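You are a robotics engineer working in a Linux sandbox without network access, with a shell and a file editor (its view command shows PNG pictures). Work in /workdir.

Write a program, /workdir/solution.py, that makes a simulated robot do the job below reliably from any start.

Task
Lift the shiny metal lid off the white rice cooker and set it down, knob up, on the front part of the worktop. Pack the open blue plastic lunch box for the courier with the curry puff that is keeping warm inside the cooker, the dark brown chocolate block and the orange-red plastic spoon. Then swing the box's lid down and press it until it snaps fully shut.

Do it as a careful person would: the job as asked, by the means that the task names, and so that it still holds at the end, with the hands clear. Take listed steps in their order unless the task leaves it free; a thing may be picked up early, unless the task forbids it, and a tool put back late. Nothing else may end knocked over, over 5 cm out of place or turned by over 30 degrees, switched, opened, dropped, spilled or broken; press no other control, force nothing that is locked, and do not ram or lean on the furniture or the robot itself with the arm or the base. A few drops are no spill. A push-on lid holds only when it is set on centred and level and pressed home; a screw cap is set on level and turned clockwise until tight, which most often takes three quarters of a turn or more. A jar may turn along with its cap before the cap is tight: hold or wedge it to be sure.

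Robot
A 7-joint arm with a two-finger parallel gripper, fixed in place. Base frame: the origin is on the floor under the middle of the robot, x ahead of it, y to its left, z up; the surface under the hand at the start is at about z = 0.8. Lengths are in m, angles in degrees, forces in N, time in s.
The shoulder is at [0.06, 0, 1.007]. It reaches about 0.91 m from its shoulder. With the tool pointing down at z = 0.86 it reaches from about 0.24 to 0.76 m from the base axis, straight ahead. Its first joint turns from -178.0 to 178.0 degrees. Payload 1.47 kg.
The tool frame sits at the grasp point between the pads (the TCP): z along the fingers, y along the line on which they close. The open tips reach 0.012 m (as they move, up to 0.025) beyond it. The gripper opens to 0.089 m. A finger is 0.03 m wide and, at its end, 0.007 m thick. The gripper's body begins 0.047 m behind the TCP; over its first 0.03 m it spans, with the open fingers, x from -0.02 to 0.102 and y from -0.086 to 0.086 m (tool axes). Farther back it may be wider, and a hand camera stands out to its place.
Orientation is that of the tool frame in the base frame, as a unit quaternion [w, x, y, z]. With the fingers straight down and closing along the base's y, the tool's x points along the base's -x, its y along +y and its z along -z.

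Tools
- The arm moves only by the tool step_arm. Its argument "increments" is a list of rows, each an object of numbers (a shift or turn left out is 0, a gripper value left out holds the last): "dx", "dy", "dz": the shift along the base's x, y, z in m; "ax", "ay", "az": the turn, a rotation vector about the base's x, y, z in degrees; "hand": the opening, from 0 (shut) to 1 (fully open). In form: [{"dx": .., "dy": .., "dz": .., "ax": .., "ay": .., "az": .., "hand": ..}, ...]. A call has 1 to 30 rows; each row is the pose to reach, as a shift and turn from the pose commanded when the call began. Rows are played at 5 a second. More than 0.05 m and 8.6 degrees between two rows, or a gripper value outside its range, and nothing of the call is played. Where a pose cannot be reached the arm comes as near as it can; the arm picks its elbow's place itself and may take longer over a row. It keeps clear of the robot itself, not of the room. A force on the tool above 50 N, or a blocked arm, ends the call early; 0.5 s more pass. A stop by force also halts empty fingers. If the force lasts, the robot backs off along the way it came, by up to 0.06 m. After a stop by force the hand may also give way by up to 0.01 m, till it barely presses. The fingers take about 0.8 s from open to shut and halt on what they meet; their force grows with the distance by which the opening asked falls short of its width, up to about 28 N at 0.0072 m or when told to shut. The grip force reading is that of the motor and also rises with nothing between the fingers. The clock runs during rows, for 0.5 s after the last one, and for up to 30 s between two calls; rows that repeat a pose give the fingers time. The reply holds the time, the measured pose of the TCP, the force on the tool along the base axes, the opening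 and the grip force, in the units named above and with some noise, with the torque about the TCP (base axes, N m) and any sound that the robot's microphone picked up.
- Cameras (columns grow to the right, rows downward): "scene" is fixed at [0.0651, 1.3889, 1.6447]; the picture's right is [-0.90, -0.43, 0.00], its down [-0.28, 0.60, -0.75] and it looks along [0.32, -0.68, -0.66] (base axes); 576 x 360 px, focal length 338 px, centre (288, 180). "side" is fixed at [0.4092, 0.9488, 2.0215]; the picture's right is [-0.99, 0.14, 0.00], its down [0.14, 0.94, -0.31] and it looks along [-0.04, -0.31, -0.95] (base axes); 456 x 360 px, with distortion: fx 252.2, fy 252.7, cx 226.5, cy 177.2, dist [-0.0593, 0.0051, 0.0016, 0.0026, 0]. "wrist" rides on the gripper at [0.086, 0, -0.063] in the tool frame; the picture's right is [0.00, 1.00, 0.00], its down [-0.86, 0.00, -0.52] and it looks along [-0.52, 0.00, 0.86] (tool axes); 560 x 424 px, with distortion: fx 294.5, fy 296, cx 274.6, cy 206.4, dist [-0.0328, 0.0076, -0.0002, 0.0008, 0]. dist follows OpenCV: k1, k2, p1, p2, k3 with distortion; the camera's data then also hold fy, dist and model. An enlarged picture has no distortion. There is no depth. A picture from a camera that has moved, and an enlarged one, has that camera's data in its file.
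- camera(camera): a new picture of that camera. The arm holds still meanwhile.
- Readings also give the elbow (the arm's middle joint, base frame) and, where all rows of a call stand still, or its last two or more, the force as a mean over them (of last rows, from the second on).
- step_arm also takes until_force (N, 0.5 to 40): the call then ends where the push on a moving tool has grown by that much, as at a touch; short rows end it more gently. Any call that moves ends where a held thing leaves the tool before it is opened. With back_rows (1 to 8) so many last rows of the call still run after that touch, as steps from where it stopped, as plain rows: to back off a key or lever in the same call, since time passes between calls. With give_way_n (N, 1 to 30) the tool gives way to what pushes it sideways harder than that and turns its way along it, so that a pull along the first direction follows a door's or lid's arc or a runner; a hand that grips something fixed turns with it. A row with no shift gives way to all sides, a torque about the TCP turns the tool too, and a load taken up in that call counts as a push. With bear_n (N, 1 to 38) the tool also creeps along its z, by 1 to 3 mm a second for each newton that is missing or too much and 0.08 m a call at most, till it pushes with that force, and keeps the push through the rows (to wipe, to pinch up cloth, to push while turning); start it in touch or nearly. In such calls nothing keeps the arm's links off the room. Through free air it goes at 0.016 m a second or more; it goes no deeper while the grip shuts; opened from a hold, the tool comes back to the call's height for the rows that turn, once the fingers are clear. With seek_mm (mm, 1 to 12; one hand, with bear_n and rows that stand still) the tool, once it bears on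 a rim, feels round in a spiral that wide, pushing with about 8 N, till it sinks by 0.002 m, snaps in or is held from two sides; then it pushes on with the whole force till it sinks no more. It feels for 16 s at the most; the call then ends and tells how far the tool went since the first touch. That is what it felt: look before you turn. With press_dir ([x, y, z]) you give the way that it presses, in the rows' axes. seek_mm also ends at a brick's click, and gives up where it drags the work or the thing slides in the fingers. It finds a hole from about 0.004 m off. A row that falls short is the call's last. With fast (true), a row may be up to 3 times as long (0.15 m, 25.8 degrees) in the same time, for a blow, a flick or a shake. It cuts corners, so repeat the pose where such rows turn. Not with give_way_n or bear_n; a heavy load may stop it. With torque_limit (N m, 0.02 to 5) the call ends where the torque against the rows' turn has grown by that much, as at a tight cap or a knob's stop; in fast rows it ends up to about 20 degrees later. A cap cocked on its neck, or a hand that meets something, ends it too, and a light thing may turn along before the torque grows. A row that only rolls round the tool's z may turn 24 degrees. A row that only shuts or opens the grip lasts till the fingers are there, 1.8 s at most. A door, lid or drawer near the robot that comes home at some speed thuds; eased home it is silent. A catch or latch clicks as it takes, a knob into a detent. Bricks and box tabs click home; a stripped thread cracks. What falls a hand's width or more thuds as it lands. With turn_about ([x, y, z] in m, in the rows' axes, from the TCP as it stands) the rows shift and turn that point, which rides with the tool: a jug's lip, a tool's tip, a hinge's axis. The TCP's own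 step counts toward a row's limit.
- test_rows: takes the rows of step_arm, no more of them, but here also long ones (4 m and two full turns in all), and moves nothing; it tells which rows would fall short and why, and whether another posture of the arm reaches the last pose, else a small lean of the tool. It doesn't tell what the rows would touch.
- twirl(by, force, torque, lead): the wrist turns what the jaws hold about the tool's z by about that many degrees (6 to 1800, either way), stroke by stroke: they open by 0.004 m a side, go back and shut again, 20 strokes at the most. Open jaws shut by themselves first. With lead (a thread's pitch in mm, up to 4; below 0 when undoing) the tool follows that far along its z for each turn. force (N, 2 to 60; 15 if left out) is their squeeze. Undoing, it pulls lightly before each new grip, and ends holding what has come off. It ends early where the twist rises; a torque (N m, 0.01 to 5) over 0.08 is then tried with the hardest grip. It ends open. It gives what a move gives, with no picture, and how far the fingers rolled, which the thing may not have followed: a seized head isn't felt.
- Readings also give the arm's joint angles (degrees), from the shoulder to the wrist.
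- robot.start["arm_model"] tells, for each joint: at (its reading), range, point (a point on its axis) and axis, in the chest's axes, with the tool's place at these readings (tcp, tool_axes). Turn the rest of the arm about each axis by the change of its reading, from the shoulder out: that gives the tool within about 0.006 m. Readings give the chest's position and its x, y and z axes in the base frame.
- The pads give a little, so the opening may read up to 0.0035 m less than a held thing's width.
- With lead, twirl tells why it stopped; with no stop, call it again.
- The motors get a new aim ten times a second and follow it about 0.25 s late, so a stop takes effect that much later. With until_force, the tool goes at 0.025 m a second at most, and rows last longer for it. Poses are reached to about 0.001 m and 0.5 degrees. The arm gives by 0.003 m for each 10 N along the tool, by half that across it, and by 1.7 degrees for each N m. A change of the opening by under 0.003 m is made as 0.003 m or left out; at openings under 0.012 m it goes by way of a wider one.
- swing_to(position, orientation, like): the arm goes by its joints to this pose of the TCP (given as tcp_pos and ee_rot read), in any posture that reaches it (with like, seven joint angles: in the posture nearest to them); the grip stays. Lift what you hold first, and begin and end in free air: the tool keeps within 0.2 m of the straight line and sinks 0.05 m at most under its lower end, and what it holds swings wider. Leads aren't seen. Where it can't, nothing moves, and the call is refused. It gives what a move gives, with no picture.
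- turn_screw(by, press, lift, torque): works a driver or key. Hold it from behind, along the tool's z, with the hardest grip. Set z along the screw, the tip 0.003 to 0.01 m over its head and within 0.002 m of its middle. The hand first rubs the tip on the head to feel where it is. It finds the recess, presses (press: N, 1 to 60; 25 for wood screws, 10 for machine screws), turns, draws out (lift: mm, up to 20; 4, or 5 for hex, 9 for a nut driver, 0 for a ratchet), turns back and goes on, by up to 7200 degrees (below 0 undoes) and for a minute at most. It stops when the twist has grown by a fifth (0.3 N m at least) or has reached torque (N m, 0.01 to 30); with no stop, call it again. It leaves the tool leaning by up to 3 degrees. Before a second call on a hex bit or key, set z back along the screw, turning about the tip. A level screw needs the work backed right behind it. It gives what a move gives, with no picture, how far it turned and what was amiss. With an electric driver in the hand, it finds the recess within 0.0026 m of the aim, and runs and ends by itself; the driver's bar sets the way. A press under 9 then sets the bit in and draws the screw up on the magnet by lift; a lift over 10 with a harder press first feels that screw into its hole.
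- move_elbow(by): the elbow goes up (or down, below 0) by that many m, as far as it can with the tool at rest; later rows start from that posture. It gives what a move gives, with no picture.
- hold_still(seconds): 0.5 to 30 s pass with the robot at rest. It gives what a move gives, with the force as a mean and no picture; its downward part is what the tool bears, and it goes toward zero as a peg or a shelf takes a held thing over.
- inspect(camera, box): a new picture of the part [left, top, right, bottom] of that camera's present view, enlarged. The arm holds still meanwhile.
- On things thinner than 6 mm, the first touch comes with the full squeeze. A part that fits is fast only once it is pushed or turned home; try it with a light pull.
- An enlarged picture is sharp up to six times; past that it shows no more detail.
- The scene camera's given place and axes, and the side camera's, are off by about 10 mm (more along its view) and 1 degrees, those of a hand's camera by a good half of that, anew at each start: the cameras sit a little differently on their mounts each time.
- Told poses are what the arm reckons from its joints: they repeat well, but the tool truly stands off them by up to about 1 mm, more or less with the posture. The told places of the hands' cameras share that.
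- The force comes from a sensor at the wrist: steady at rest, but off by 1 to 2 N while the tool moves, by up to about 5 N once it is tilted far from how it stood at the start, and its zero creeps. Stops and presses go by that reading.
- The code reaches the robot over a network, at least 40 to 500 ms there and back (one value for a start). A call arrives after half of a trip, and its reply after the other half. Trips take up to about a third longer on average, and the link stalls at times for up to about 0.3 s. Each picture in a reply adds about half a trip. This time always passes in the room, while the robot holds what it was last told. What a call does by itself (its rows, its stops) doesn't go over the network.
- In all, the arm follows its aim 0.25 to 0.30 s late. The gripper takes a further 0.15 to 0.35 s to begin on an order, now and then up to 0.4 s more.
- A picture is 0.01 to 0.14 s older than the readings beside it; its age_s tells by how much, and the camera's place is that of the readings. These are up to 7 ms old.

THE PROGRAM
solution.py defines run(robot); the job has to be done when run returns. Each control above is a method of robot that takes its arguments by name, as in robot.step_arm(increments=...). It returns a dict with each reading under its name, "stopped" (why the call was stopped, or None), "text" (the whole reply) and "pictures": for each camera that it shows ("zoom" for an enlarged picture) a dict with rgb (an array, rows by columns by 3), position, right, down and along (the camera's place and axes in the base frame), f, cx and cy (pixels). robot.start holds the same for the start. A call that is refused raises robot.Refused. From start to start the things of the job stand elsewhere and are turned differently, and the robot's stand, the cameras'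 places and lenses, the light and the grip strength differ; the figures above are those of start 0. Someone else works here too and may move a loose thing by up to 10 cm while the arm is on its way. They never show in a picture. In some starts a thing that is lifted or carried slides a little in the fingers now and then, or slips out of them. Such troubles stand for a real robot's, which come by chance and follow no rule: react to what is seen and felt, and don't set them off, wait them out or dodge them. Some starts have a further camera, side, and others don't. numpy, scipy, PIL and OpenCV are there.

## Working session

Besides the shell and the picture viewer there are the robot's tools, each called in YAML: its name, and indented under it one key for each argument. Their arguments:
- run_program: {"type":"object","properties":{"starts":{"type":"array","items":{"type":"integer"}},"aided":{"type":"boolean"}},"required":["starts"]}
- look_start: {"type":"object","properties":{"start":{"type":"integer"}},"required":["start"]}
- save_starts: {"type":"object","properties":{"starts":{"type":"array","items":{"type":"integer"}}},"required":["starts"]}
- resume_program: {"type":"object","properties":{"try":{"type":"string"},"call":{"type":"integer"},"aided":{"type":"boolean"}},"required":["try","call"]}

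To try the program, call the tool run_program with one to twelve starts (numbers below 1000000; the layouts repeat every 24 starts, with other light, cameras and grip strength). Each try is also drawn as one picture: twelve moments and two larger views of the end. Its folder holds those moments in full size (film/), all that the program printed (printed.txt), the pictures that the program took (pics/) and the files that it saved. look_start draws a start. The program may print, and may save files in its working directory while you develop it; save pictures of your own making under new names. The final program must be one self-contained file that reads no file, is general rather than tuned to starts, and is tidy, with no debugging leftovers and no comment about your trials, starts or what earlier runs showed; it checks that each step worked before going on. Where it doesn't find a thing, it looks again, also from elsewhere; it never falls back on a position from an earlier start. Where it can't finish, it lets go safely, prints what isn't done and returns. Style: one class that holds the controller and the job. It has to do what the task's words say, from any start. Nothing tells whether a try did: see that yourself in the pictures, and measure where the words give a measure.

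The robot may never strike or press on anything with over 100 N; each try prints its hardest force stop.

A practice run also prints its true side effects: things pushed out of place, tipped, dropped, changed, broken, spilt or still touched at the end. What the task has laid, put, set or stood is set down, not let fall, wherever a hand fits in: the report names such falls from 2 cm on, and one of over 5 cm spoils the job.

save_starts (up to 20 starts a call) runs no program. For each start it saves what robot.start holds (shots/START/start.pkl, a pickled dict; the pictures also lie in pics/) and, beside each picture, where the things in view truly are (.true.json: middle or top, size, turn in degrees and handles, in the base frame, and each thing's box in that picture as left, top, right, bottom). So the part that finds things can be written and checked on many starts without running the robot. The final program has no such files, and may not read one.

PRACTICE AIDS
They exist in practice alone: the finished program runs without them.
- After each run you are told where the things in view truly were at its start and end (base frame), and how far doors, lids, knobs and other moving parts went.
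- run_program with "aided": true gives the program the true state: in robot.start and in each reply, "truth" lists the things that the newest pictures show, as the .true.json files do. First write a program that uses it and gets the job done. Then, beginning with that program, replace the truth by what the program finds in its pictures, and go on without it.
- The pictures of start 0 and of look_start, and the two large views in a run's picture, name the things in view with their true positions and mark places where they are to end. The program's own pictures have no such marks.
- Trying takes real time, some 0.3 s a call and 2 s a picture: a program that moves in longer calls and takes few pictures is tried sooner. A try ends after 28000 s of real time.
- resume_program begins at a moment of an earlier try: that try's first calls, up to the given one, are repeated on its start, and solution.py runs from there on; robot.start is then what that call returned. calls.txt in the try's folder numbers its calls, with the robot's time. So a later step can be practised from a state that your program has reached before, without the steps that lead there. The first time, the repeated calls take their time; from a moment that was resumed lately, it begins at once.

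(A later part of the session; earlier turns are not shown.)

View /workdir/v/a.png

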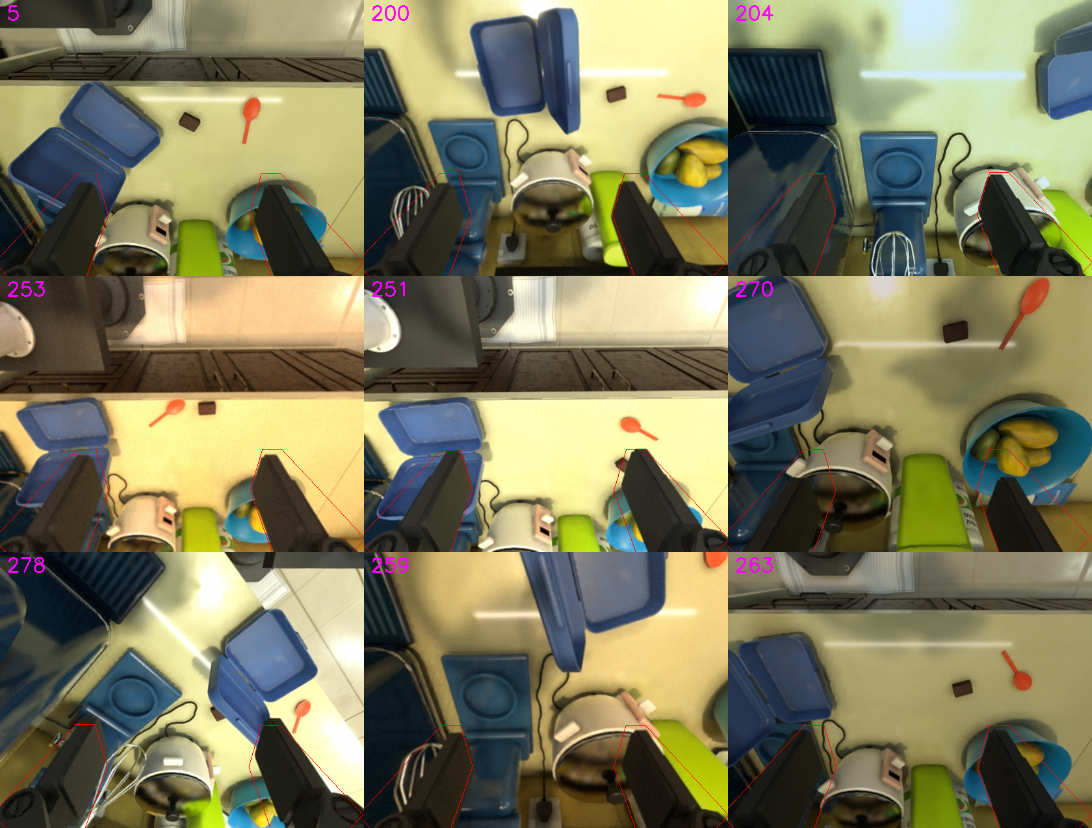

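run_program:
  starts: [204,253,251,270,263,254,278,259,217,216,279,244]

```text
start 204: the program ran to its end; ended at 262 s after 116 calls; force stops 0; side effects: none; picture: runs/036_start204/film.png
truly, at the start (base frame, m): rice cooker lid middle [0.69, 0.245, 0.982], turned -135.0 degrees; worktop top [0.4, 0.58, 0.8], turned 180.0 degrees; lunch box top [0.352, 0.385, 0.804], turned 113.0 degrees; chocolate block middle [0.272, 0.562, 0.81], turned 41.0 degrees; soup spoon middle [0.398, 0.64, 0.803], turned -146.0 degrees; lunch box lid middle [0.249, 0.342, 0.91], turned to 105.0 degrees (shut 0.0, open 105.0); mixer whisk middle [0.547, 0.0, 1.078], turned to -0.0 degrees (shut 0.0, open 360.0); water temperature dial middle [0.355, -0.24, 1.165], turned to 0.0 degrees (shut 0.0, open 240.0); mixer head middle [0.729, 0.0, 1.142], turned to 52.0 degrees (shut 0.0, open 52.0); stand mixer middle [0.65, 0.0, 0.924], turned -90.0 degrees
truly, at the end (base frame, m): rice cooker lid middle [0.389, 0.135, 0.828], turned -154.0 degrees; worktop top [0.4, 0.58, 0.8], turned 180.0 degrees; lunch box top [0.352, 0.385, 0.804], turned 113.0 degrees; chocolate block middle [0.389, 0.35, 0.814], turned 13.0 degrees; soup spoon middle [0.326, 0.376, 0.807], turned 114.0 degrees; lunch box lid middle [0.355, 0.386, 0.867], turned to -0.0 degrees (shut 0.0, open 105.0); lunch box middle [0.352, 0.385, 0.821], turned 113.0 degrees; cook lever middle [0.598, 0.337, 0.871], turned to -0.0 degrees (shut 0.0, open 16.0); canister lid middle [0.735, 0.44, 1.045], turned 180.0 degrees; mango middle [0.621, 0.626, 0.888], turned -160.0 degrees; mango middle [0.629, 0.584, 0.837], turned 165.0 degrees; green canister middle [0.735, 0.44, 0.92], turned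 180.0 degrees; rice cooker pot middle [0.69, 0.245, 0.899], turned -135.0 degrees; rice cooker middle [0.687, 0.248, 0.875], turned -135.0 degrees; mango middle [0.587, 0.679, 0.842], turned -92.0 degrees; blue basin middle [0.625, 0.655, 0.849], turned 180.0 degrees
truly, parts that move: lunch box lid turns from 0 (shut) to 105 (open) degrees: 105 at the start, -0 to 105 on the way, -0 at the end; mixer whisk turns from 0 (shut) to 360 (open) degrees: -0 at the start, -0 to -0 on the way, -0 at the end; water temperature dial turns from 0 (shut) to 240 (open) degrees: 0 at the start, 0 to 0 on the way, 0 at the end; mixer head turns from 0 (shut) to 52 (open) degrees: 52 at the start, 52 to 52 on the way, 52 at the end; cook lever turns from 0 (shut) to 16 (open) degrees: -0 at the start, -0 to -0 on the way, -0 at the end; cutlery unit top drawer slides from 0 (shut) to 380 (open) mm: 0 at the start, 0 to 0 on the way, 0 at the end; mixer speed dial turns from 0 (shut) to 120 (open) degrees: 0 at the start, 0 to 0 on the way, 0 at the end; pot cupboard left door turns from 0 (shut) to 92 (open) degrees: 0 at the start, 0 to 0 on the way, 0 at the end
The lunch box is packed and shut.
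kn=8 li=7 grcu=9 pacu=0 grch=0 pach=0 grsp=0 pasp=0 sw=0 cpu 36 t 262

start 253: the program ran to its end; ended at 345 s after 144 calls; force stops 5, the hardest at 80 N; side effects: none; picture: runs/036_start253/film.png
truly, at the start (base frame, m): rice cooker lid middle [0.69, 0.295, 0.982], turned -135.0 degrees; worktop top [0.4, 0.63, 0.8], turned 180.0 degrees; lunch box top [0.284, 0.119, 0.804], turned -83.0 degrees; chocolate block middle [0.244, 0.491, 0.81], turned 94.0 degrees; soup spoon middle [0.265, 0.382, 0.803], turned 131.0 degrees; lunch box lid middle [0.395, 0.132, 0.91], turned to 105.0 degrees (shut 0.0, open 105.0)
truly, at the end (base frame, m): rice cooker lid middle [0.69, 0.295, 0.982], turned -135.0 degrees; worktop top [0.4, 0.63, 0.8], turned 180.0 degrees; lunch box top [0.284, 0.119, 0.804], turned -83.0 degrees; chocolate block middle [0.244, 0.491, 0.81], turned 94.0 degrees; soup spoon middle [0.265, 0.382, 0.803], turned 131.0 degrees; lunch box lid middle [0.395, 0.132, 0.91], turned to 105.0 degrees (shut 0.0, open 105.0); water temperature dial middle [0.355, -0.19, 1.165], turned to 0.0 degrees (shut 0.0, open 240.0); dispenser tap middle [0.402, -0.19, 1.231], turned to 0.0 degrees (shut 0.0, open 60.0); mixer whisk middle [0.547, 0.05, 1.078], turned to -0.0 degrees (shut 0.0, open 360.0); mixer head middle [0.729, 0.05, 1.142], turned to 52.0 degrees (shut 0.0, open 52.0); mixer bowl middle [0.691, -0.205, 1.293], turned -120.0 degrees; lunch box middle [0.284, 0.119, 0.821], turned -83.0 degrees; stand mixer middle [0.65, 0.05, 0.924], turned -90.0 degrees
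truly, parts that move: lunch box lid turns from 0 (shut) to 105 (open) degrees: 105 at the start, 105 to 105 on the way, 105 at the end; mixer whisk turns from 0 (shut) to 360 (open) degrees: -0 at the start, -0 to -0 on the way, -0 at the end; dispenser tap turns from 0 (shut) to 60 (open) degrees: 0 at the start, 0 to 0 on the way, 0 at the end; water temperature dial turns from 0 (shut) to 240 (open) degrees: 0 at the start, 0 to 0 on the way, 0 at the end; mixer head turns from 0 (shut) to 52 (open) degrees: 52 at the start, 52 to 52 on the way, 52 at the end; cook lever turns from 0 (shut) to 16 (open) degrees: -0 at the start, -0 to -0 on the way, -0 at the end; mixer speed dial turns from 0 (shut) to 120 (open) degrees: 0 at the start, 0 to 0 on the way, 0 at the end; cutlery unit top drawer slides from 0 (shut) to 380 (open) mm: 0 at the start, 0 to 0 on the way, 0 at the end
survey: cannot find the cooker
survey: cannot find the cooker
survey: the arm fell short of its aim
survey: stopped in row 15: the force on the tool passed its limit at 80 N (the readings are from after the stop); the commanded pose is now the measured one
survey: stopped in row 8: the force on the tool passed its limit at 72 N (the readings are from after the stop); the commanded pose is now the measured one
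survey: stopped in row 8: the force on the tool passed its limit at 78 N (the readings are from after the stop); the commanded pose is now the measured one
survey: stopped in row 4: the force on the tool passed its limit at 65 N (the readings are from after the stop); the commanded pose is now the measured one
survey: stopped in row 10: the force on the tool passed its limit at 62 N (the readings are from after the stop); the commanded pose is now the measured one
Giving up: stopped in row 10: the force on the tool passed its limit at 62 N (the readings are from after the stop); the commanded pose is now the measured one
Not done: set the cooker's lid down, pack the curry puff, pack the chocolate, pack the spoon, shut the box
 cpu 50 t 345

start 251: the program ran to its end; ended at 321 s after 138 calls; force stops 0; side effects: none; picture: runs/036_start251/film.png
truly, at the start (base frame, m): rice cooker lid middle [0.69, 0.295, 0.982], turned -135.0 degrees; worktop top [0.4, 0.63, 0.8], turned 180.0 degrees; lunch box top [0.283, 0.117, 0.804], turned -84.0 degrees; chocolate block middle [0.436, 0.61, 0.81], turned 49.0 degrees; soup spoon middle [0.315, 0.628, 0.803], turned -121.0 degrees; lunch box lid middle [0.394, 0.128, 0.91], turned to 105.0 degrees (shut 0.0, open 105.0)
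truly, at the end (base frame, m): rice cooker lid middle [0.405, 0.41, 0.828], turned -21.0 degrees; worktop top [0.4, 0.63, 0.8], turned 180.0 degrees; lunch box top [0.288, 0.12, 0.804], turned -84.0 degrees; chocolate block middle [0.275, 0.069, 0.814], turned -108.0 degrees; soup spoon middle [0.315, 0.122, 0.807], turned 96.0 degrees; lunch box lid middle [0.285, 0.119, 0.867], turned to -0.0 degrees (shut 0.0, open 105.0); lunch box middle [0.288, 0.12, 0.821], turned -84.0 degrees; mixer whisk middle [0.547, 0.05, 1.078], turned to -0.0 degrees (shut 0.0, open 360.0); water temperature dial middle [0.355, -0.19, 1.165], turned to 0.0 degrees (shut 0.0, open 240.0); dispenser tap middle [0.402, -0.19, 1.231], turned to 0.0 degrees (shut 0.0, open 60.0)
truly, parts that move: lunch box lid turns from 0 (shut) to 105 (open) degrees: 105 at the start, -0 to 105 on the way, -0 at the end; mixer whisk turns from 0 (shut) to 360 (open) degrees: -0 at the start, -0 to -0 on the way, -0 at the end; dispenser tap turns from 0 (shut) to 60 (open) degrees: 0 at the start, 0 to 0 on the way, 0 at the end; water temperature dial turns from 0 (shut) to 240 (open) degrees: 0 at the start, 0 to 0 on the way, 0 at the end; mixer head turns from 0 (shut) to 52 (open) degrees: 52 at the start, 52 to 52 on the way, 52 at the end; cook lever turns from 0 (shut) to 16 (open) degrees: -0 at the start, -0 to -0 on the way, -0 at the end; cutlery unit top drawer slides from 0 (shut) to 380 (open) mm: 0 at the start, 0 to 0 on the way, 0 at the end; pot cupboard right door turns from 0 (shut) to 92 (open) degrees: 0 at the start, 0 to 0 on the way, 0 at the end
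The lunch box is packed and shut.
kn=8 li=3 grcu=18 pacu=0 grch=1 grch=0 pach=1 grsp=0 pasp=0 sw=1 cpu 41 t 321

start 270: the program ran to its end; ended at 340 s after 150 calls; force stops 1, the hardest at 50 N; side effects: none; picture: runs/036_start270/film.png
truly, at the start (base frame, m): rice cooker lid middle [0.69, -0.155, 0.982], turned -135.0 degrees; worktop top [0.4, 0.18, 0.8], turned 180.0 degrees; lunch box top [0.368, -0.279, 0.804], turned -71.0 degrees; chocolate block middle [0.368, 0.083, 0.81], turned -78.0 degrees; soup spoon middle [0.342, 0.207, 0.803], turned 159.0 degrees; lunch box lid middle [0.474, -0.243, 0.91], turned to 105.0 degrees (shut 0.0, open 105.0); cook lever middle [0.598, -0.063, 0.871], turned to -0.0 degrees (shut 0.0, open 16.0); canister lid middle [0.735, 0.04, 1.045], turned 180.0 degrees; mixer whisk middle [0.547, -0.4, 1.078], turned to -0.0 degrees (shut 0.0, open 360.0); rice cooker pot middle [0.69, -0.155, 0.899], turned -135.0 degrees; green canister middle [0.735, 0.04, 0.92], turned 180.0 degrees; mango middle [0.62, 0.227, 0.888], turned -160.0 degrees; lunch box middle [0.368, -0.279, 0.821], turned -71.0 degrees; rice cooker middle [0.687, -0.152, 0.875], turned -135.0 degrees; cinnamon jar middle [0.83, 0.02, 1.115], turned -122.0 degrees; oregano jar middle [0.83, -0.035, 1.105], turned -112.0 degrees
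truly, at the end (base frame, m): rice cooker lid middle [0.39, 0.412, 0.828], turned -49.0 degrees; worktop top [0.4, 0.18, 0.8], turned 180.0 degrees; lunch box top [0.369, -0.279, 0.804], turned -71.0 degrees; chocolate block middle [0.366, -0.329, 0.814], turned 38.0 degrees; soup spoon middle [0.397, -0.267, 0.807], turned -73.0 degrees; lunch box lid middle [0.366, -0.28, 0.867], turned to -0.0 degrees (shut 0.0, open 105.0); lunch box middle [0.369, -0.279, 0.821], turned -71.0 degrees; mixer whisk middle [0.547, -0.4, 1.078], turned to -0.0 degrees (shut 0.0, open 360.0); water temperature dial middle [0.355, -0.64, 1.165], turned to 0.0 degrees (shut 0.0, open 240.0); dispenser tap middle [0.402, -0.64, 1.231], turned to 0.0 degrees (shut 0.0, open 60.0); cook lever middle [0.598, -0.063, 0.871], turned to -0.0 degrees (shut 0.0, open 16.0); rice cooker pot middle [0.69, -0.155, 0.899], turned -135.0 degrees; mixer head middle [0.729, -0.4, 1.142], turned to 52.0 degrees (shut 0.0, open 52.0); rice cooker middle [0.687, -0.152, 0.875], turned -135.0 degrees; rice cooker cord middle [0.686, -0.271, 0.812]
truly, parts that move: lunch box lid turns from 0 (shut) to 105 (open) degrees: 105 at the start, -0 to 105 on the way, -0 at the end; cook lever turns from 0 (shut) to 16 (open) degrees: -0 at the start, -0 to -0 on the way, -0 at the end; mixer whisk turns from 0 (shut) to 360 (open) degrees: -0 at the start, -0 to -0 on the way, -0 at the end; mixer head turns from 0 (shut) to 52 (open) degrees: 52 at the start, 52 to 52 on the way, 52 at the end; pot cupboard left door turns from 0 (shut) to 92 (open) degrees: 0 at the start, 0 to 0 on the way, 0 at the end; cutlery unit top drawer slides from 0 (shut) to 380 (open) mm: 0 at the start, 0 to 0 on the way, 0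 at the end; water temperature dial turns from 0 (shut) to 240 (open) degrees: 0 at the start, 0 to 0 on the way, 0 at the end; pot cupboard right door turns from 0 (shut) to 92 (open) degrees: 0 at the start, 0 to 0 on the way, 0 at the end
pack: stopped in row 7: the held thing left the tool; the commanded pose is now the measured one
The lunch box is packed and shut.
kn=6 li=6 grcu=9 pacu=0 grch=0 pach=0 grsp=0 pasp=0 grsp=0 pasp=0 sw=0 cpu 36 t 340

start 263: the program ran to its end; ended at 285 s after 124 calls; force stops 0; side effects: none; picture: runs/036_start263/film.png
truly, at the start (base frame, m): rice cooker lid middle [0.74, 0.295, 0.982], turned -135.0 degrees; worktop top [0.45, 0.63, 0.8], turned 180.0 degrees; lunch box top [0.42, 0.147, 0.804], turned -173.0 degrees; chocolate block middle [0.448, 0.548, 0.81], turned -72.0 degrees; soup spoon middle [0.404, 0.671, 0.803], turned 41.0 degrees; lunch box lid middle [0.435, 0.036, 0.91], turned to 105.0 degrees (shut 0.0, open 105.0)
truly, at the end (base frame, m): rice cooker lid middle [0.4, 0.394, 0.828], turned -42.0 degrees; worktop top [0.45, 0.63, 0.8], turned 180.0 degrees; lunch box top [0.421, 0.146, 0.804], turned -172.0 degrees; chocolate block middle [0.467, 0.175, 0.814], turned 159.0 degrees; soup spoon middle [0.432, 0.118, 0.807], turned 15.0 degrees; lunch box lid middle [0.42, 0.149, 0.867], turned to -0.0 degrees (shut 0.0, open 105.0); mixer whisk middle [0.597, 0.05, 1.078], turned to -0.0 degrees (shut 0.0, open 360.0); lunch box middle [0.421, 0.146, 0.821], turned -172.0 degrees; cook lever middle [0.648, 0.387, 0.871], turned to -0.0 degrees (shut 0.0, open 16.0); rice cooker pot middle [0.74, 0.295, 0.899], turned -135.0 degrees; rice cooker middle [0.737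, 0.298, 0.875], turned -135.0 degrees; rice cooker cord middle [0.736, 0.178, 0.812]; water temperature dial middle [0.405, -0.19, 1.165], turned to 0.0 degrees (shut 0.0, open 240.0); mixer head middle [0.779, 0.05, 1.142], turned to 52.0 degrees (shut 0.0, open 52.0); stand mixer middle [0.7, 0.05, 0.924], turned -90.0 degrees; dispenser tap middle [0.452, -0.19, 1.231], turned to 0.0 degrees (shut 0.0, open 60.0)
truly, parts that move: lunch box lid turns from 0 (shut) to 105 (open) degrees: 105 at the start, -0 to 105 on the way, -0 at the end; mixer whisk turns from 0 (shut) to 360 (open) degrees: -0 at the start, -0 to -0 on the way, -0 at the end; water temperature dial turns from 0 (shut) to 240 (open) degrees: 0 at the start, 0 to 0 on the way, 0 at the end; dispenser tap turns from 0 (shut) to 60 (open) degrees: 0 at the start, 0 to 0 on the way, 0 at the end; mixer head turns from 0 (shut) to 52 (open) degrees: 52 at the start, 52 to 52 on the way, 52 at the end; cook lever turns from 0 (shut) to 16 (open) degrees: -0 at the start, -0 to -0 on the way, -0 at the end; cutlery unit top drawer slides from 0 (shut) to 380 (open) mm: 0 at the start, 0 to 0 on the way, 0 at the end; pot cupboard left door turns from 0 (shut) to 92 (open) degrees: 0 at the start, 0 to 0 on the way, 0 at the end
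The lunch box is packed and shut.
kn=13 li=9 grcu=28 pacu=1 grch=0 pach=0 grsp=0 pasp=8 sw=5 cpu 35 t 285

start 254: the program ran to its end; ended at 290 s after 128 calls; force stops 1, the hardest at 50 N; side effects: none; picture: runs/036_start254/film.png
truly, at the start (base frame, m): rice cooker lid middle [0.696, -0.35, 0.982], turned 180.0 degrees; worktop top [0.728, 0.092, 0.8], turned 135.0 degrees; lunch box top [0.345, -0.123, 0.804], turned -137.0 degrees; chocolate block middle [0.52, -0.222, 0.81], turned 30.0 degrees; soup spoon middle [0.542, 0.023, 0.803], turned -176.0 degrees; lunch box lid middle [0.422, -0.205, 0.91], turned to 105.0 degrees (shut 0.0, open 105.0); mixer whisk middle [0.422, -0.422, 1.078], turned to -0.0 degrees (shut 0.0, open 360.0); water temperature dial middle [0.117, -0.456, 1.165], turned to 0.0 degrees (shut 0.0, open 240.0); lunch box middle [0.345, -0.123, 0.821], turned -137.0 degrees; mixer head middle [0.551, -0.551, 1.142], turned to 52.0 degrees (shut 0.0, open 52.0); dispenser tap middle [0.15, -0.489, 1.231], turned to 0.0 degrees (shut 0.0, open 60.0); cook lever middle [0.696, -0.22, 0.871], turned to -0.0 degrees (shut 0.0, open 16.0); rice cooker pot middle [0.696, -0.35, 0.899], turned 180.0 degrees; rice cooker middle [0.696, -0.346, 0.875], turned 180.0 degrees
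truly, at the end (base frame, m): rice cooker lid middle [0.819, 0.235, 0.828], turned -134.0 degrees; worktop top [0.728, 0.092, 0.8], turned 135.0 degrees; lunch box top [0.346, -0.123, 0.804], turned -137.0 degrees; chocolate block middle [0.296, -0.143, 0.814], turned 29.0 degrees; soup spoon middle [0.363, -0.143, 0.807], turned 40.0 degrees; lunch box lid middle [0.344, -0.121, 0.867], turned to -0.0 degrees (shut 0.0, open 105.0); lunch box middle [0.346, -0.123, 0.821], turned -137.0 degrees; mixer whisk middle [0.422, -0.422, 1.078], turned to -0.0 degrees (shut 0.0, open 360.0); water temperature dial middle [0.117, -0.456, 1.165], turned to 0.0 degrees (shut 0.0, open 240.0); cook lever middle [0.696, -0.22, 0.871], turned to -0.0 degrees (shut 0.0, open 16.0)
truly, parts that move: lunch box lid turns from 0 (shut) to 105 (open) degrees: 105 at the start, -0 to 105 on the way, -0 at the end; mixer whisk turns from 0 (shut) to 360 (open) degrees: -0 at the start, -0 to -0 on the way, -0 at the end; water temperature dial turns from 0 (shut) to 240 (open) degrees: 0 at the start, 0 to 0 on the way, 0 at the end; mixer head turns from 0 (shut) to 52 (open) degrees: 52 at the start, 52 to 52 on the way, 52 at the end; dispenser tap turns from 0 (shut) to 60 (open) degrees: 0 at the start, 0 to 0 on the way, 0 at the end; cook lever turns from 0 (shut) to 16 (open) degrees: -0 at the start, -0 to -0 on the way, -0 at the end; pot cupboard left door turns from 0 (shut) to 92 (open) degrees: 0 at the start, 0 to 0 on the way, 0 at the end; cutlery unit top drawer slides from 0 (shut) to 380 (open) mm: 0 at the start, 0 to 0 on the way, 0 at the end
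The lunch box is packed and shut.
kn=7 li=4 grcu=13 pacu=0 grch=34 pach=0 grsp=0 pasp=0 sw=0 cpu 33 t 290

start 278: the program ran to its end; ended at 318 s after 143 calls; force stops 0; side effects: none; picture: runs/036_start278/film.png
truly, at the start (base frame, m): rice cooker lid middle [0.696, -0.35, 0.982], turned 180.0 degrees; worktop top [0.728, 0.092, 0.8], turned 135.0 degrees; lunch box top [0.345, -0.123, 0.804], turned -137.0 degrees; chocolate block middle [0.52, -0.222, 0.81], turned 30.0 degrees; soup spoon middle [0.542, 0.023, 0.803], turned -176.0 degrees; lunch box lid middle [0.422, -0.205, 0.91], turned to 105.0 degrees (shut 0.0, open 105.0); mixer whisk middle [0.422, -0.422, 1.078], turned to -0.0 degrees (shut 0.0, open 360.0); mixer head middle [0.551, -0.551, 1.142], turned to 52.0 degrees (shut 0.0, open 52.0); mixer bowl middle [0.344, -0.705, 1.293], turned -165.0 degrees; lunch box middle [0.345, -0.123, 0.821], turned -137.0 degrees
truly, at the end (base frame, m): rice cooker lid middle [0.74, 0.165, 0.828], turned 177.0 degrees; worktop top [0.728, 0.092, 0.8], turned 135.0 degrees; lunch box top [0.347, -0.124, 0.804], turned -137.0 degrees; chocolate block middle [0.296, -0.145, 0.814], turned 34.0 degrees; soup spoon middle [0.366, -0.146, 0.807], turned -141.0 degrees; lunch box lid middle [0.345, -0.122, 0.867], turned to -0.0 degrees (shut 0.0, open 105.0); lunch box middle [0.347, -0.124, 0.821], turned -137.0 degrees; mixer whisk middle [0.422, -0.422, 1.078], turned to -0.0 degrees (shut 0.0, open 360.0); cook lever middle [0.696, -0.22, 0.871], turned to -0.0 degrees (shut 0.0, open 16.0)
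truly, parts that move: lunch box lid turns from 0 (shut) to 105 (open) degrees: 105 at the start, -0 to 105 on the way, -0 at the end; mixer whisk turns from 0 (shut) to 360 (open) degrees: -0 at the start, -0 to -0 on the way, -0 at the end; mixer head turns from 0 (shut) to 52 (open) degrees: 52 at the start, 52 to 52 on the way, 52 at the end; water temperature dial turns from 0 (shut) to 240 (open) degrees: 0 at the start, 0 to 0 on the way, 0 at the end; cook lever turns from 0 (shut) to 16 (open) degrees: -0 at the start, -0 to -0 on the way, -0 at the end; mixer speed dial turns from 0 (shut) to 120 (open) degrees: 0 at the start, 0 to 0 on the way, 0 at the end
pack: missed the spoon
The lunch box is packed and shut.
kn=7 li=4 grcu=13 pacu=0 grch=32 pach=0 grsp=0 grsp=0 grsp=3 pasp=0 sw=0 cpu 41 t 318

start 259: the program ran to its end; ended at 299 s after 120 calls; force stops 1, the hardest at 50 N; side effects: none; picture: runs/036_start259/film.png
truly, at the start (base frame, m): rice cooker lid middle [0.69, 0.195, 0.982], turned -135.0 degrees; worktop top [0.4, 0.53, 0.8], turned 180.0 degrees; lunch box top [0.339, 0.187, 0.804], turned -162.0 degrees; chocolate block middle [0.394, 0.529, 0.81], turned -100.0 degrees; soup spoon middle [0.291, 0.351, 0.803], turned 19.0 degrees; lunch box lid middle [0.373, 0.081, 0.91], turned to 105.0 degrees (shut 0.0, open 105.0); mixer whisk middle [0.547, -0.05, 1.078], turned to -0.0 degrees (shut 0.0, open 360.0); mixer head middle [0.729, -0.05, 1.142], turned to 52.0 degrees (shut 0.0, open 52.0); lunch box middle [0.339, 0.187, 0.821], turned -162.0 degrees; rice cooker pot middle [0.69, 0.195, 0.899], turned -135.0 degrees; cook lever middle [0.598, 0.287, 0.871], turned to -0.0 degrees (shut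 0.0, open 16.0); rice cooker middle [0.687, 0.198, 0.875], turned -135.0 degrees; stand mixer middle [0.65, -0.05, 0.924], turned -90.0 degrees; almond drop bottle middle [0.835, 0.097, 1.16], turned -125.0 degrees; baking soda jar middle [0.835, 0.097, 1.085], turned -125.0 degrees; garlic powder jar middle [0.83, 0.153, 1.097], turned -117.0 degrees
truly, at the end (base frame, m): rice cooker lid middle [0.366, 0.734, 0.828], turned -85.0 degrees; worktop top [0.4, 0.53, 0.8], turned 180.0 degrees; lunch box top [0.339, 0.188, 0.804], turned -162.0 degrees; chocolate block middle [0.284, 0.192, 0.814], turned -112.0 degrees; soup spoon middle [0.348, 0.162, 0.807], turned 15.0 degrees; lunch box lid middle [0.338, 0.19, 0.867], turned to -0.0 degrees (shut 0.0, open 105.0); lunch box middle [0.339, 0.188, 0.821], turned -162.0 degrees; cook lever middle [0.598, 0.287, 0.871], turned to -0.0 degrees (shut 0.0, open 16.0); mixer whisk middle [0.547, -0.05, 1.078], turned to -0.0 degrees (shut 0.0, open 360.0); rice cooker pot middle [0.69, 0.195, 0.899], turned -135.0 degrees; rice cooker middle [0.687, 0.198, 0.875], turned -135.0 degrees; canister lid middle [0.735, 0.39, 1.045], turned 180.0 degrees
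truly, parts that move: lunch box lid turns from 0 (shut) to 105 (open) degrees: 105 at the start, -0 to 105 on the way, -0 at the end; mixer whisk turns from 0 (shut) to 360 (open) degrees: -0 at the start, -0 to -0 on the way, -0 at the end; mixer head turns from 0 (shut) to 52 (open) degrees: 52 at the start, 52 to 52 on the way, 52 at the end; cook lever turns from 0 (shut) to 16 (open) degrees: -0 at the start, -0 to -0 on the way, -0 at the end
The lunch box is packed and shut.
kn=9 li=5 grcu=12 pacu=0 grch=0 pach=0 grsp=0 pasp=2 sw=0 cpu 32 t 299

start 217: the program ran to its end; ended at 281 s after 128 calls; force stops 0; side effects: none; picture: runs/036_start217/film.png
truly, at the start (base frame, m): rice cooker lid middle [0.668, 0.378, 0.982], turned -90.0 degrees; worktop top [0.226, 0.41, 0.8], turned -135.0 degrees; lunch box top [0.491, 0.027, 0.804], turned -172.0 degrees; chocolate block middle [0.264, 0.286, 0.81], turned -31.0 degrees; soup spoon middle [0.182, 0.409, 0.803], turned 118.0 degrees; lunch box lid middle [0.506, -0.084, 0.91], turned to 105.0 degrees (shut 0.0, open 105.0); canister lid middle [0.562, 0.548, 1.045], turned -135.0 degrees; mango middle [0.349, 0.599, 0.888], turned -115.0 degrees; mango middle [0.289, 0.612, 0.842], turned -47.0 degrees; cook lever middle [0.538, 0.378, 0.871], turned to -0.0 degrees (shut 0.0, open 16.0); mango middle [0.385, 0.575, 0.837], turned -150.0 degrees
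truly, at the end (base frame, m): rice cooker lid middle [0.038, 0.609, 0.828], turned -75.0 degrees; worktop top [0.226, 0.41, 0.8], turned -135.0 degrees; chocolate block middle [0.441, 0.04, 0.814], turned 143.0 degrees; soup spoon middle [0.498, 0.001, 0.807], turned 6.0 degrees; lunch box lid middle [0.493, 0.03, 0.867], turned to -0.0 degrees (shut 0.0, open 105.0); lunch box middle [0.493, 0.027, 0.821], turned -172.0 degrees; mixer whisk middle [0.74, 0.104, 1.078], turned to -0.0 degrees (shut 0.0, open 360.0); cook lever middle [0.538, 0.378, 0.871], turned to -0.0 degrees (shut 0.0, open 16.0); rice cooker pot middle [0.668, 0.378, 0.899], turned -90.0 degrees; rice cooker middle [0.664, 0.378, 0.875], turned -90.0 degrees; rice cooker cord middle [0.748, 0.294, 0.812]; water temperature dial middle [0.774, -0.201, 1.165], turned to 0.0 degrees (shut 0.0, open 240.0); mixer head middle [0.869, 0.233, 1.142], turned to 52.0 degrees (shut 0.0, open 52.0); stand mixer middle [0.813, 0.177, 0.924], turned -45.0 degrees; dispenser tap middle [0.807, -0.168, 1.231], turned to 0.0 degrees (shut 0.0, open 60.0)
truly, parts that move: lunch box lid turns from 0 (shut) to 105 (open) degrees: 105 at the start, -0 to 105 on the way, -0 at the end; cook lever turns from 0 (shut) to 16 (open) degrees: -0 at the start, -0 to -0 on the way, -0 at the end; mixer whisk turns from 0 (shut) to 360 (open) degrees: -0 at the start, -0 to -0 on the way, -0 at the end; mixer head turns from 0 (shut) to 52 (open) degrees: 52 at the start, 52 to 52 on the way, 52 at the end; water temperature dial turns from 0 (shut) to 240 (open) degrees: 0 at the start, 0 to 0 on the way, 0 at the end; dispenser tap turns from 0 (shut) to 60 (open) degrees: 0 at the start, 0 to 0 on the way, 0 at the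 end
The lunch box is packed and shut.
kn=11 li=9 grcu=10 pacu=0 grch=0 pach=0 grsp=0 pasp=2 sw=0 cpu 30 t 281

start 216: the program ran to its end; ended at 272 s after 127 calls; force stops 0; side effects: none; picture: runs/036_start216/film.png
truly, at the start (base frame, m): rice cooker lid middle [0.69, 0.295, 0.982], turned -135.0 degrees; worktop top [0.4, 0.63, 0.8], turned 180.0 degrees; lunch box top [0.315, 0.314, 0.804], turned -126.0 degrees; chocolate block middle [0.273, 0.489, 0.81], turned -83.0 degrees; soup spoon middle [0.311, 0.701, 0.803], turned -48.0 degrees; lunch box lid middle [0.405, 0.248, 0.91], turned to 105.0 degrees (shut 0.0, open 105.0); lunch box middle [0.315, 0.314, 0.821], turned -126.0 degrees; cook lever middle [0.598, 0.387, 0.871], turned to -0.0 degrees (shut 0.0, open 16.0); canister lid middle [0.735, 0.49, 1.045], turned 180.0 degrees; mixer whisk middle [0.547, 0.05, 1.078], turned to -0.0 degrees (shut 0.0, open 360.0); rice cooker pot middle [0.69, 0.295, 0.899], turned -135.0 degrees
truly, at the end (base frame, m): rice cooker lid middle [0.41, 0.536, 0.828], turned -109.0 degrees; worktop top [0.4, 0.63, 0.8], turned 180.0 degrees; lunch box top [0.317, 0.316, 0.804], turned -126.0 degrees; chocolate block middle [0.271, 0.288, 0.814], turned 103.0 degrees; soup spoon middle [0.331, 0.296, 0.807], turned 39.0 degrees; lunch box lid middle [0.315, 0.318, 0.867], turned to -0.0 degrees (shut 0.0, open 105.0); lunch box middle [0.317, 0.316, 0.821], turned -126.0 degrees; cook lever middle [0.598, 0.387, 0.871], turned to -0.0 degrees (shut 0.0, open 16.0); mixer whisk middle [0.547, 0.05, 1.078], turned to -0.0 degrees (shut 0.0, open 360.0); rice cooker pot middle [0.69, 0.295, 0.899], turned -135.0 degrees
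truly, parts that move: lunch box lid turns from 0 (shut) to 105 (open) degrees: 105 at the start, -0 to 105 on the way, -0 at the end; cook lever turns from 0 (shut) to 16 (open) degrees: -0 at the start, -0 to -0 on the way, -0 at the end; mixer whisk turns from 0 (shut) to 360 (open) degrees: -0 at the start, -0 to -0 on the way, -0 at the end; water temperature dial turns from 0 (shut) to 240 (open) degrees: 0 at the start, 0 to 0 on the way, 0 at the end; dispenser tap turns from 0 (shut) to 60 (open) degrees: 0 at the start, 0 to 0 on the way, 0 at the end; mixer head turns from 0 (shut) to 52 (open) degrees: 52 at the start, 52 to 52 on the way, 52 at the end; pot cupboard right door turns from 0 (shut) to 92 (open) degrees: 0 at the start, 0 to 0 on the way, 0 at the end; cutlery unit top drawer slides from 0 (shut) to 380 (open) mm: 0 at the start, 0 to 0 on the way, 0 at the end
The lunch box is packed and shut.
kn=18 li=12 grcu=22 pacu=1 grch=0 pach=0 grsp=10 pasp=6 sw=0 cpu 35 t 272

start 279: the program ran to its end; ended at 264 s after 120 calls; force stops 0; side effects: none; picture: runs/036_start279/film.png
truly, at the start (base frame, m): rice cooker lid middle [0.69, 0.295, 0.982], turned -135.0 degrees; worktop top [0.4, 0.63, 0.8], turned 180.0 degrees; lunch box top [0.3, 0.306, 0.804], turned -109.0 degrees; chocolate block middle [0.474, 0.411, 0.81], turned 140.0 degrees; soup spoon middle [0.379, 0.699, 0.803], turned -50.0 degrees; lunch box lid middle [0.406, 0.269, 0.91], turned to 105.0 degrees (shut 0.0, open 105.0); mixer whisk middle [0.547, 0.05, 1.078], turned to -0.0 degrees (shut 0.0, open 360.0); water temperature dial middle [0.355, -0.19, 1.165], turned to 0.0 degrees (shut 0.0, open 240.0); dispenser tap middle [0.402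, -0.19, 1.231], turned to 0.0 degrees (shut 0.0, open 60.0); mixer head middle [0.729, 0.05, 1.142], turned to 52.0 degrees (shut 0.0, open 52.0); stand mixer middle [0.65, 0.05, 0.924], turned -90.0 degrees; mixer speed dial middle [0.755, -0.029, 0.93], turned to 0.0 degrees (shut 0.0, open 120.0); mixer bowl middle [0.691, -0.205, 1.293], turned -120.0 degrees; lunch box middle [0.3, 0.306, 0.821], turned -109.0 degrees
truly, at the end (base frame, m): rice cooker lid middle [0.351, 0.534, 0.828], turned -124.0 degrees; worktop top [0.4, 0.63, 0.8], turned 180.0 degrees; lunch box top [0.301, 0.307, 0.804], turned -109.0 degrees; chocolate block middle [0.296, 0.361, 0.814], turned -83.0 degrees; soup spoon middle [0.325, 0.299, 0.807], turned -118.0 degrees; lunch box lid middle [0.298, 0.307, 0.867], turned to -0.0 degrees (shut 0.0, open 105.0); lunch box middle [0.301, 0.307, 0.821], turned -109.0 degrees; cook lever middle [0.598, 0.387, 0.871], turned to -0.0 degrees (shut 0.0, open 16.0); mixer whisk middle [0.547, 0.05, 1.078], turned to -0.0 degrees (shut 0.0, open 360.0)
truly, parts that move: lunch box lid turns from 0 (shut) to 105 (open) degrees: 105 at the start, -0 to 105 on the way, -0 at the end; mixer whisk turns from 0 (shut) to 360 (open) degrees: -0 at the start, -0 to -0 on the way, -0 at the end; water temperature dial turns from 0 (shut) to 240 (open) degrees: 0 at the start, 0 to 0 on the way, 0 at the end; dispenser tap turns from 0 (shut) to 60 (open) degrees: 0 at the start, 0 to 0 on the way, 0 at the end; mixer head turns from 0 (shut) to 52 (open) degrees: 52 at the start, 52 to 52 on the way, 52 at the end; mixer speed dial turns from 0 (shut) to 120 (open) degrees: 0 at the start, 0 to 0 on the way, 0 at the end; cook lever turns from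 0 (shut) to 16 (open) degrees: -0 at the start, -0 to -0 on the way, -0 at the end; pot cupboard right door turns from 0 (shut) to 92 (open) degrees: 0 at the start, 0 to 0 on the way, 0 at the end
The lunch box is packed and shut.
kn=24 li=21 grcu=11 pacu=1 grch=0 pach=0 grsp=52 pasp=10 sw=0 cpu 36 t 264

start 244: the program ran to its end; ended at 319 s after 125 calls; force stops 0; side effects: none; picture: runs/036_start244/film.png
truly, at the start (base frame, m): rice cooker lid middle [0.69, 0.245, 0.982], turned -135.0 degrees; worktop top [0.4, 0.58, 0.8], turned 180.0 degrees; lunch box top [0.369, 0.251, 0.804], turned 158.0 degrees; chocolate block middle [0.56, 0.466, 0.81], turned -108.0 degrees; soup spoon middle [0.282, 0.578, 0.803], turned 61.0 degrees; lunch box lid middle [0.328, 0.147, 0.91], turned to 105.0 degrees (shut 0.0, open 105.0); mixer whisk middle [0.547, 0.0, 1.078], turned to -0.0 degrees (shut 0.0, open 360.0); water temperature dial middle [0.355, -0.24, 1.165], turned to 0.0 degrees (shut 0.0, open 240.0); dispenser tap middle [0.402, -0.24, 1.231], turned to 0.0 degrees (shut 0.0, open 60.0); mixer head middle [0.729, 0.0, 1.142], turned to 52.0 degrees (shut 0.0, open 52.0); lunch box middle [0.369, 0.251, 0.821], turned 158.0 degrees; stand mixer middle [0.65, 0.0, 0.924], turned -90.0 degrees; mixer speed dial middle [0.755, -0.079, 0.93], turned to 0.0 degrees (shut 0.0, open 120.0); mixer bowl middle [0.691, -0.255, 1.293], turned -120.0 degrees
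truly, at the end (base frame, m): rice cooker lid middle [0.339, 0.449, 0.828], turned -99.0 degrees; worktop top [0.4, 0.58, 0.8], turned 180.0 degrees; lunch box top [0.369, 0.251, 0.804], turned 158.0 degrees; chocolate block middle [0.424, 0.252, 0.814], turned 70.0 degrees; soup spoon middle [0.361, 0.226, 0.807], turned 159.0 degrees; lunch box lid middle [0.37, 0.253, 0.867], turned to -0.0 degrees (shut 0.0, open 105.0); lunch box middle [0.369, 0.251, 0.821], turned 158.0 degrees; cook lever middle [0.598, 0.337, 0.871], turned to -0.0 degrees (shut 0.0, open 16.0); mixer whisk middle [0.547, 0.0, 1.078], turned to -0.0 degrees (shut 0.0, open 360.0); rice cooker pot middle [0.69, 0.245, 0.899], turned -135.0 degrees; rice cooker middle [0.687, 0.248, 0.875], turned -135.0 degrees; canister lid middle [0.735, 0.44, 1.045], turned 180.0 degrees; green canister middle [0.735, 0.44, 0.92], turned 180.0 degrees; rice cooker cord middle [0.686, 0.128, 0.812]; mango middle [0.629, 0.584, 0.837], turned 165.0 degrees; mango middle [0.621, 0.626, 0.888], turned -160.0 degrees
truly, parts that move: lunch box lid turns from 0 (shut) to 105 (open) degrees: 105 at the start, -0 to 105 on the way, -0 at the end; mixer whisk turns from 0 (shut) to 360 (open) degrees: -0 at the start, -0 to -0 on the way, -0 at the end; water temperature dial turns from 0 (shut) to 240 (open) degrees: 0 at the start, 0 to 0 on the way, 0 at the end; dispenser tap turns from 0 (shut) to 60 (open) degrees: 0 at the start, 0 to 0 on the way, 0 at the end; mixer head turns from 0 (shut) to 52 (open) degrees: 52 at the start, 52 to 52 on the way, 52 at the end; mixer speed dial turns from 0 (shut) to 120 (open) degrees: 0 at the start, 0 to 0 on the way, 0 at the end; cook lever turns from 0 (shut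) to 16 (open) degrees: -0 at the start, -0 to -0 on the way, -0 at the end; pot cupboard right door turns from 0 (shut) to 92 (open) degrees: 0 at the start, 0 to 0 on the way, 0 at the end
The lunch box is packed and shut.
kn=13 li=13 grcu=10 pacu=0 grch=0 pach=0 grsp=3 pasp=0 sw=0 cpu 37 t 318
```

```bash
cd /workdir && for s in 270 254 259; do echo == $s; grep -n -B5 -A4 "limit" runs/036_start$s/log.txt | cut -c1-190; done; echo == 253; grep -v "^PIC" runs/036_start253/log.txt | cut -c1-150 | head -48
```

```text
== 270
205-PIC 26 spot box
206-SEEN box [ 0.3681 -0.2759  0.8   ] 288 3 score 0.98 shown 0.93  d 2 0.2s
207-  t327 [0.3206, -0.2342, 1.0424] F [0.0, -0.6, 0.6] w 0.0 20.7 [-41, -41, 0, 145, 0, 56, 0] 
208-  t330 [0.319, -0.2919, 0.9392] F [0.3, -0.1, 0.0] w 0.0 21.1 [-42, -13, -5, 135, -1, 57, -5] 
209-TRAVEL 0.1s None
210:  t333 [0.3188, -0.2934, 0.8976] F [0.1, -0.3, 1.0] w 0.0 22.1 [-42, -9, -6, 139, -1, 49, -5] stopped in row 11: the force on the tool passed its limit at 50 N (the readings are from aft
211-  t335 [0.3182, -0.2932, 0.9157] F [0.1, -0.3, 0.2] w 0.0 21.3 [-42, -11, -6, 138, -1, 53, -5] 
212-  t336 [0.3192, -0.2925, 0.8976] F [-0.2, -0.2, 1.4] w 0.0 21.6 [-41, -9, -6, 139, -1, 49, -5] stopped in row 6: touch
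213-  t338 [0.319, -0.2924, 0.9056] F [0.2, -0.3, 0.0] w 0.0 21.1 [-41, -10, -6, 139, -1, 51, -5] 
214-  t339 [0.3196, -0.2922, 0.9856] F [0.0, -0.3, 0.1] w 0.0 20.9 [-41, -16, -6, 130, -1, 65, -5] 
== 254
173-PIC 23 spot box
174-SEEN box [ 0.3466 -0.123   0.8   ] 223 3 score 0.95 shown 1.00  d 2 0.1s
175-  t277 [0.3014, -0.1101, 1.0469] F [0.1, -0.1, -0.5] w 0.0 18.0 [-18, -58, -4, 151, -4, 71, 2] 
176-  t280 [0.3114, -0.0859, 0.9389] F [0.0, -0.3, -0.2] w 0.0 18.1 [-15, -41, -3, 156, -2, 64, 6] 
177-TRAVEL 0.0s None
178:  t283 [0.3106, -0.0849, 0.8992] F [-0.2, 0.2, 0.7] w 0.0 16.3 [-15, -38, -3, 161, -2, 56, 6] stopped in row 11: the force on the tool passed its limit at 50 N (the readings are from aft
179-  t284 [0.3107, -0.0847, 0.9174] F [0.0, -0.1, -0.1] w 0.0 17.8 [-15, -39, -3, 159, -2, 60, 6] 
180-  t286 [0.3107, -0.0851, 0.8991] F [0.1, -0.2, 0.1] w 0.0 16.1 [-15, -38, -3, 161, -2, 56, 6] stopped in row 6: touch
181-  t287 [0.3106, -0.0847, 0.9069] F [0.0, -0.1, -0.2] w 0.0 17.8 [-15, -39, -3, 160, -2, 58, 6] 
182-  t289 [0.3104, -0.0848, 0.9871] F [-0.1, -0.3, -0.3] w 0.0 17.9 [-15, -43, -2, 149, -1, 73, 6] 
== 259
167-SEEN box [0.3397 0.1875 0.8   ] 198 3 score 0.96 shown 1.00  d 1 0.1s
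168-  t282 [0.2884, 0.1556, 1.0437] F [0.2, 0.2, 0.0] w 0.0 23.1 [22, -59, 8, 153, 8, 67, -7] 
169-  t285 [0.3237, 0.2369, 0.939] F [-0.1, -0.1, 0.0] w 0.0 22.5 [21, -21, 19, 142, 8, 58, 1] 
170-  t287 [0.3236, 0.237, 0.9393] F [0.0, -0.1, 0.1] w 0.0 22.4 [42, -20, 0, 142, 0, 58, 8] 
171-TRAVEL 0.1s None
172:  t290 [0.3234, 0.2383, 0.8988] F [0.3, 0.2, 0.9] w 0.0 22.1 [42, -16, 0, 146, 0, 50, 8] stopped in row 12: the force on the tool passed its limit at 50 N (the readings are from after th
173-  t292 [0.3236, 0.2386, 0.9167] F [-0.2, 0.4, 0.3] w 0.0 22.5 [42, -18, 0, 144, 0, 54, 8] 
174-  t294 [0.3243, 0.2375, 0.8986] F [0.0, 0.3, 1.3] w 0.0 21.9 [42, -16, 0, 146, 0, 50, 8] stopped in row 6: touch
175-  t296 [0.3243, 0.2377, 0.9063] F [0.1, 0.3, 0.2] w 0.0 22.4 [42, -17, 0, 145, 0, 52, 8] 
176-  t297 [0.3238, 0.2377, 0.9866] F [0.2, 0.3, 0.1] w 0.0 23.0 [41, -22, 0, 136, 0, 66, 7] 
== 253
  t0 [0.0714, 0.4201, 1.1775] F [0.0, 0.0, 0.0] w 0.0889 0.1 [87, -7, 0, 90, 0, 97, -91] 
  t2 [0.0713, 0.4201, 1.1775] F [0.1, 0.3, 0.1] w 0.0889 0.0 [87, -7, 0, 90, 0, 97, -91] 
  t3 [0.0708, 0.3998, 1.2699] F [0.7, -0.1, -0.1] w 0.0889 0.1 [86, -1, 1, 66, 0, 115, -91] 
  t6 [0.0689, 0.3267, 1.2676] F [0.7, 0.2, 0.2] w 0.0889 0.0 [85, -37, 1, 107, 1, 86, -1] 
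  t10 [0.352, 0.1455, 1.2278] F [0.0, -0.1, 0.1] w 0.0889 0.1 [26, -41, 0, 116, 0, 80, 0] 
  t13 [0.3998, 0.1714, 1.2139] F [0.4, 0.0, -0.2] w 0.0889 0.0 [-4, -17, -1, 109, 52, 102, -101] 
  t17 [0.401, 0.1703, 1.2137] F [0.4, 0.0, 0.2] w 0.0889 0.0 [26, -54, 0, 145, 0, 34, 0] 
  t21 [0.4006, 0.1684, 1.2143] F [-0.6, 0.1, 0.2] w 0.0889 0.1 [56, -17, 2, 109, -52, 102, 101] 
RECOVER RuntimeError: cannot find the cooker
  t24 [0.4007, 0.1683, 1.214] F [-0.4, 0.1, 0.2] w 0.0889 0.0 [56, -17, 2, 109, -52, 102, 101] 
  t26 [0.4007, 0.1683, 1.214] F [-0.4, 0.0, 0.3] w 0.0889 0.1 [56, -17, 2, 109, -52, 102, 101] 
  t27 [0.4005, 0.1682, 1.2693] F [0.1, -0.4, 0.4] w 0.0889 0.2 [54, -15, 4, 98, -54, 107, 95] 
  t30 [0.3531, 0.1447, 1.2683] F [0.2, -0.2, 0.4] w 0.0889 0.1 [26, -37, 0, 107, 0, 86, 0] 
  t33 [0.2338, 0.2768, 1.228] F [0.4, -0.3, 0.2] w 0.0889 0.0 [55, -41, 1, 116, 0, 80, 0] 
  t37 [0.2614, 0.3231, 1.214] F [0.7, -0.1, -0.1] w 0.0889 0.1 [25, -17, 0, 109, 53, 103, -101] 
  t40 [0.2638, 0.3226, 1.2137] F [0.9, -0.2, 0.1] w 0.0889 0.0 [56, -54, 0, 145, 1, 34, -1] 
  t44 [0.2642, 0.3204, 1.2138] F [0.3, -0.6, -0.3] w 0.0889 0.0 [85, -17, 3, 109, -52, 102, 101] 
RECOVER RuntimeError: cannot find the cooker
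  t48 [0.2641, 0.3205, 1.2141] F [0.3, -0.2, 0.0] w 0.0889 0.1 [85, -17, 3, 109, -52, 102, 101] 
  t50 [0.2641, 0.3205, 1.2141] F [0.2, -0.3, -0.1] w 0.0889 0.0 [85, -17, 3, 109, -52, 102, 101] 
  t51 [0.2639, 0.3208, 1.2699] F [0.1, -0.2, 0.1] w 0.0889 0.2 [84, -15, 5, 99, -53, 107, 94] 
  t54 [0.2359, 0.2756, 1.2679] F [0.2, 0.0, -0.3] w 0.0889 0.0 [55, -37, 0, 107, 1, 86, -1] 
  t57 [0.3791, 0.068, 1.2286] F [0.2, -0.2, 0.3] w 0.0889 0.0 [11, -41, 0, 116, 0, 80, 0] 
  t61 [0.4318, 0.0811, 1.2138] F [0.5, -0.1, 0.1] w 0.0889 0.0 [-18, -17, -1, 109, 52, 102, -101] 
  t65 [0.4325, 0.0802, 1.2138] F [0.4, -0.4, -0.1] w 0.0889 0.1 [12, -54, 0, 145, 0, 33, 0] 
  t68 [0.4323, 0.0787, 1.2138] F [-0.6, -0.1, 0.3] w 0.0889 0.0 [42, -17, 2, 109, -52, 102, 101] 
PLAN plan_view cost 0.3 [0.615 0.267 1.144] r 0.62 yaw,lean [ -4.  -2. -21.] 0.1s
  t76 [0.4396, 0.1562, 1.2139] F [0.2, -0.1, 0.3] w 0.0889 0.0 [54, -24, -15, 105, -25, 83, 37] 
  t81 [0.6146, 0.2678, 1.1438] F [0.1, 0.1, 0.4] w 0.0889 0.1 [57, 13, -36, 81, 7, 65, 0] 
  t83 [0.6151, 0.2675, 1.1447] F [0.3, 0.6, 0.0] w 0.0889 0.0 [26, 11, 0, 80, -2, 66, 5] 
TRAVEL 0.4s None
SEEN lid [0.69  0.295 0.954] 0 0 score 1.00 shown 1.00 None 0.3s
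PLAN plan_view cost 67.9 [ 0.47  -0.562  1.073] r 0.70 yaw,lean [ 42.  46. -22.] 0.1s
  t89 [0.3119, 0.1212, 1.0461] F [0.3, 0.0, 0.4] w 0.0889 0.0 [26, -60, 1, 154, -2, 64, 5] 
  t93 [0.3234, -0.0897, 1.0429] F [6.0, 24.1, 1.1] w 0.0889 0.1 [8, -69, -31, 155, -13, 65, -14] 
RECOVER RuntimeError: the arm fell short of its aim
  t95 [0.3233, -0.0898, 1.0428] F [6.2, 23.7, 1.4] w 0.0889 0.1 [8, -69, -31, 155, -13, 65, -14] 
  t97 [0.3233, -0.0898, 1.0428] F [5.9, 23.9, 1.2] w 0.0889 0.1 [8, -69, -31, 155, -13, 65, -14] 
  t99 [0.3223, -0.0984, 1.2741] F [0.2, 0.0, 0.1] w 0.0889 0.0 [18, -52, -25, 110, -2, 89, -6] 
  t101 [0.3696, -0.1059, 1.268] F [0.2, 0.0, 0.1] w 0.0889 0.1 [-18, -37, 0, 107, 0, 86, 0] 
  t105 [0.1168, 0.3213, 1.2281] F [0.5, -0.2, 0.2] w 0.0889 0.1 [77, -41, 1, 116, 1, 80, -1] 
  t109 [0.1252, 0.3747, 1.2137] F [0.3, 0.4, 0.4] w 0.0889 0.1 [47, -17, 0, 109, 53, 102, -101] 
  t113 [0.1272, 0.3755, 1.2139] F [0.8, 0.1, 0.0] w 0.0889 0.1 [78, -54, 0, 145, 1, 34, -1] 
  t116 [0.1282, 0.3739, 1.2138] F [0.5, 0.1, -0.2] w 0.0889 0.1 [107, -17, 4, 109, -52, 102, 101] 
PLAN plan_view cost 0.0 [0.622 0.268 1.147] r 0.62 yaw,lean [ -1.  -1. -19.] 0.1s
  t125 [0.2962, 0.3219, 1.2136] F [0.3, -0.3, 0.3] w 0.0889 0.0 [99, -22, -18, 104, -40, 94, 63] 
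  t128 [0.4302, 0.1952, 1.2137] F [0.3, 0.0, 0.0] w 0.0889 0.1 [99, -36, -41, 102, -36, 90, 32] 
  t131 [0.4301, 0.1953, 1.2136] F [0.1, -0.1, 0.2] w 0.0889 0.1 [30, -22, 0, 104, -4, 78, 7] 
```

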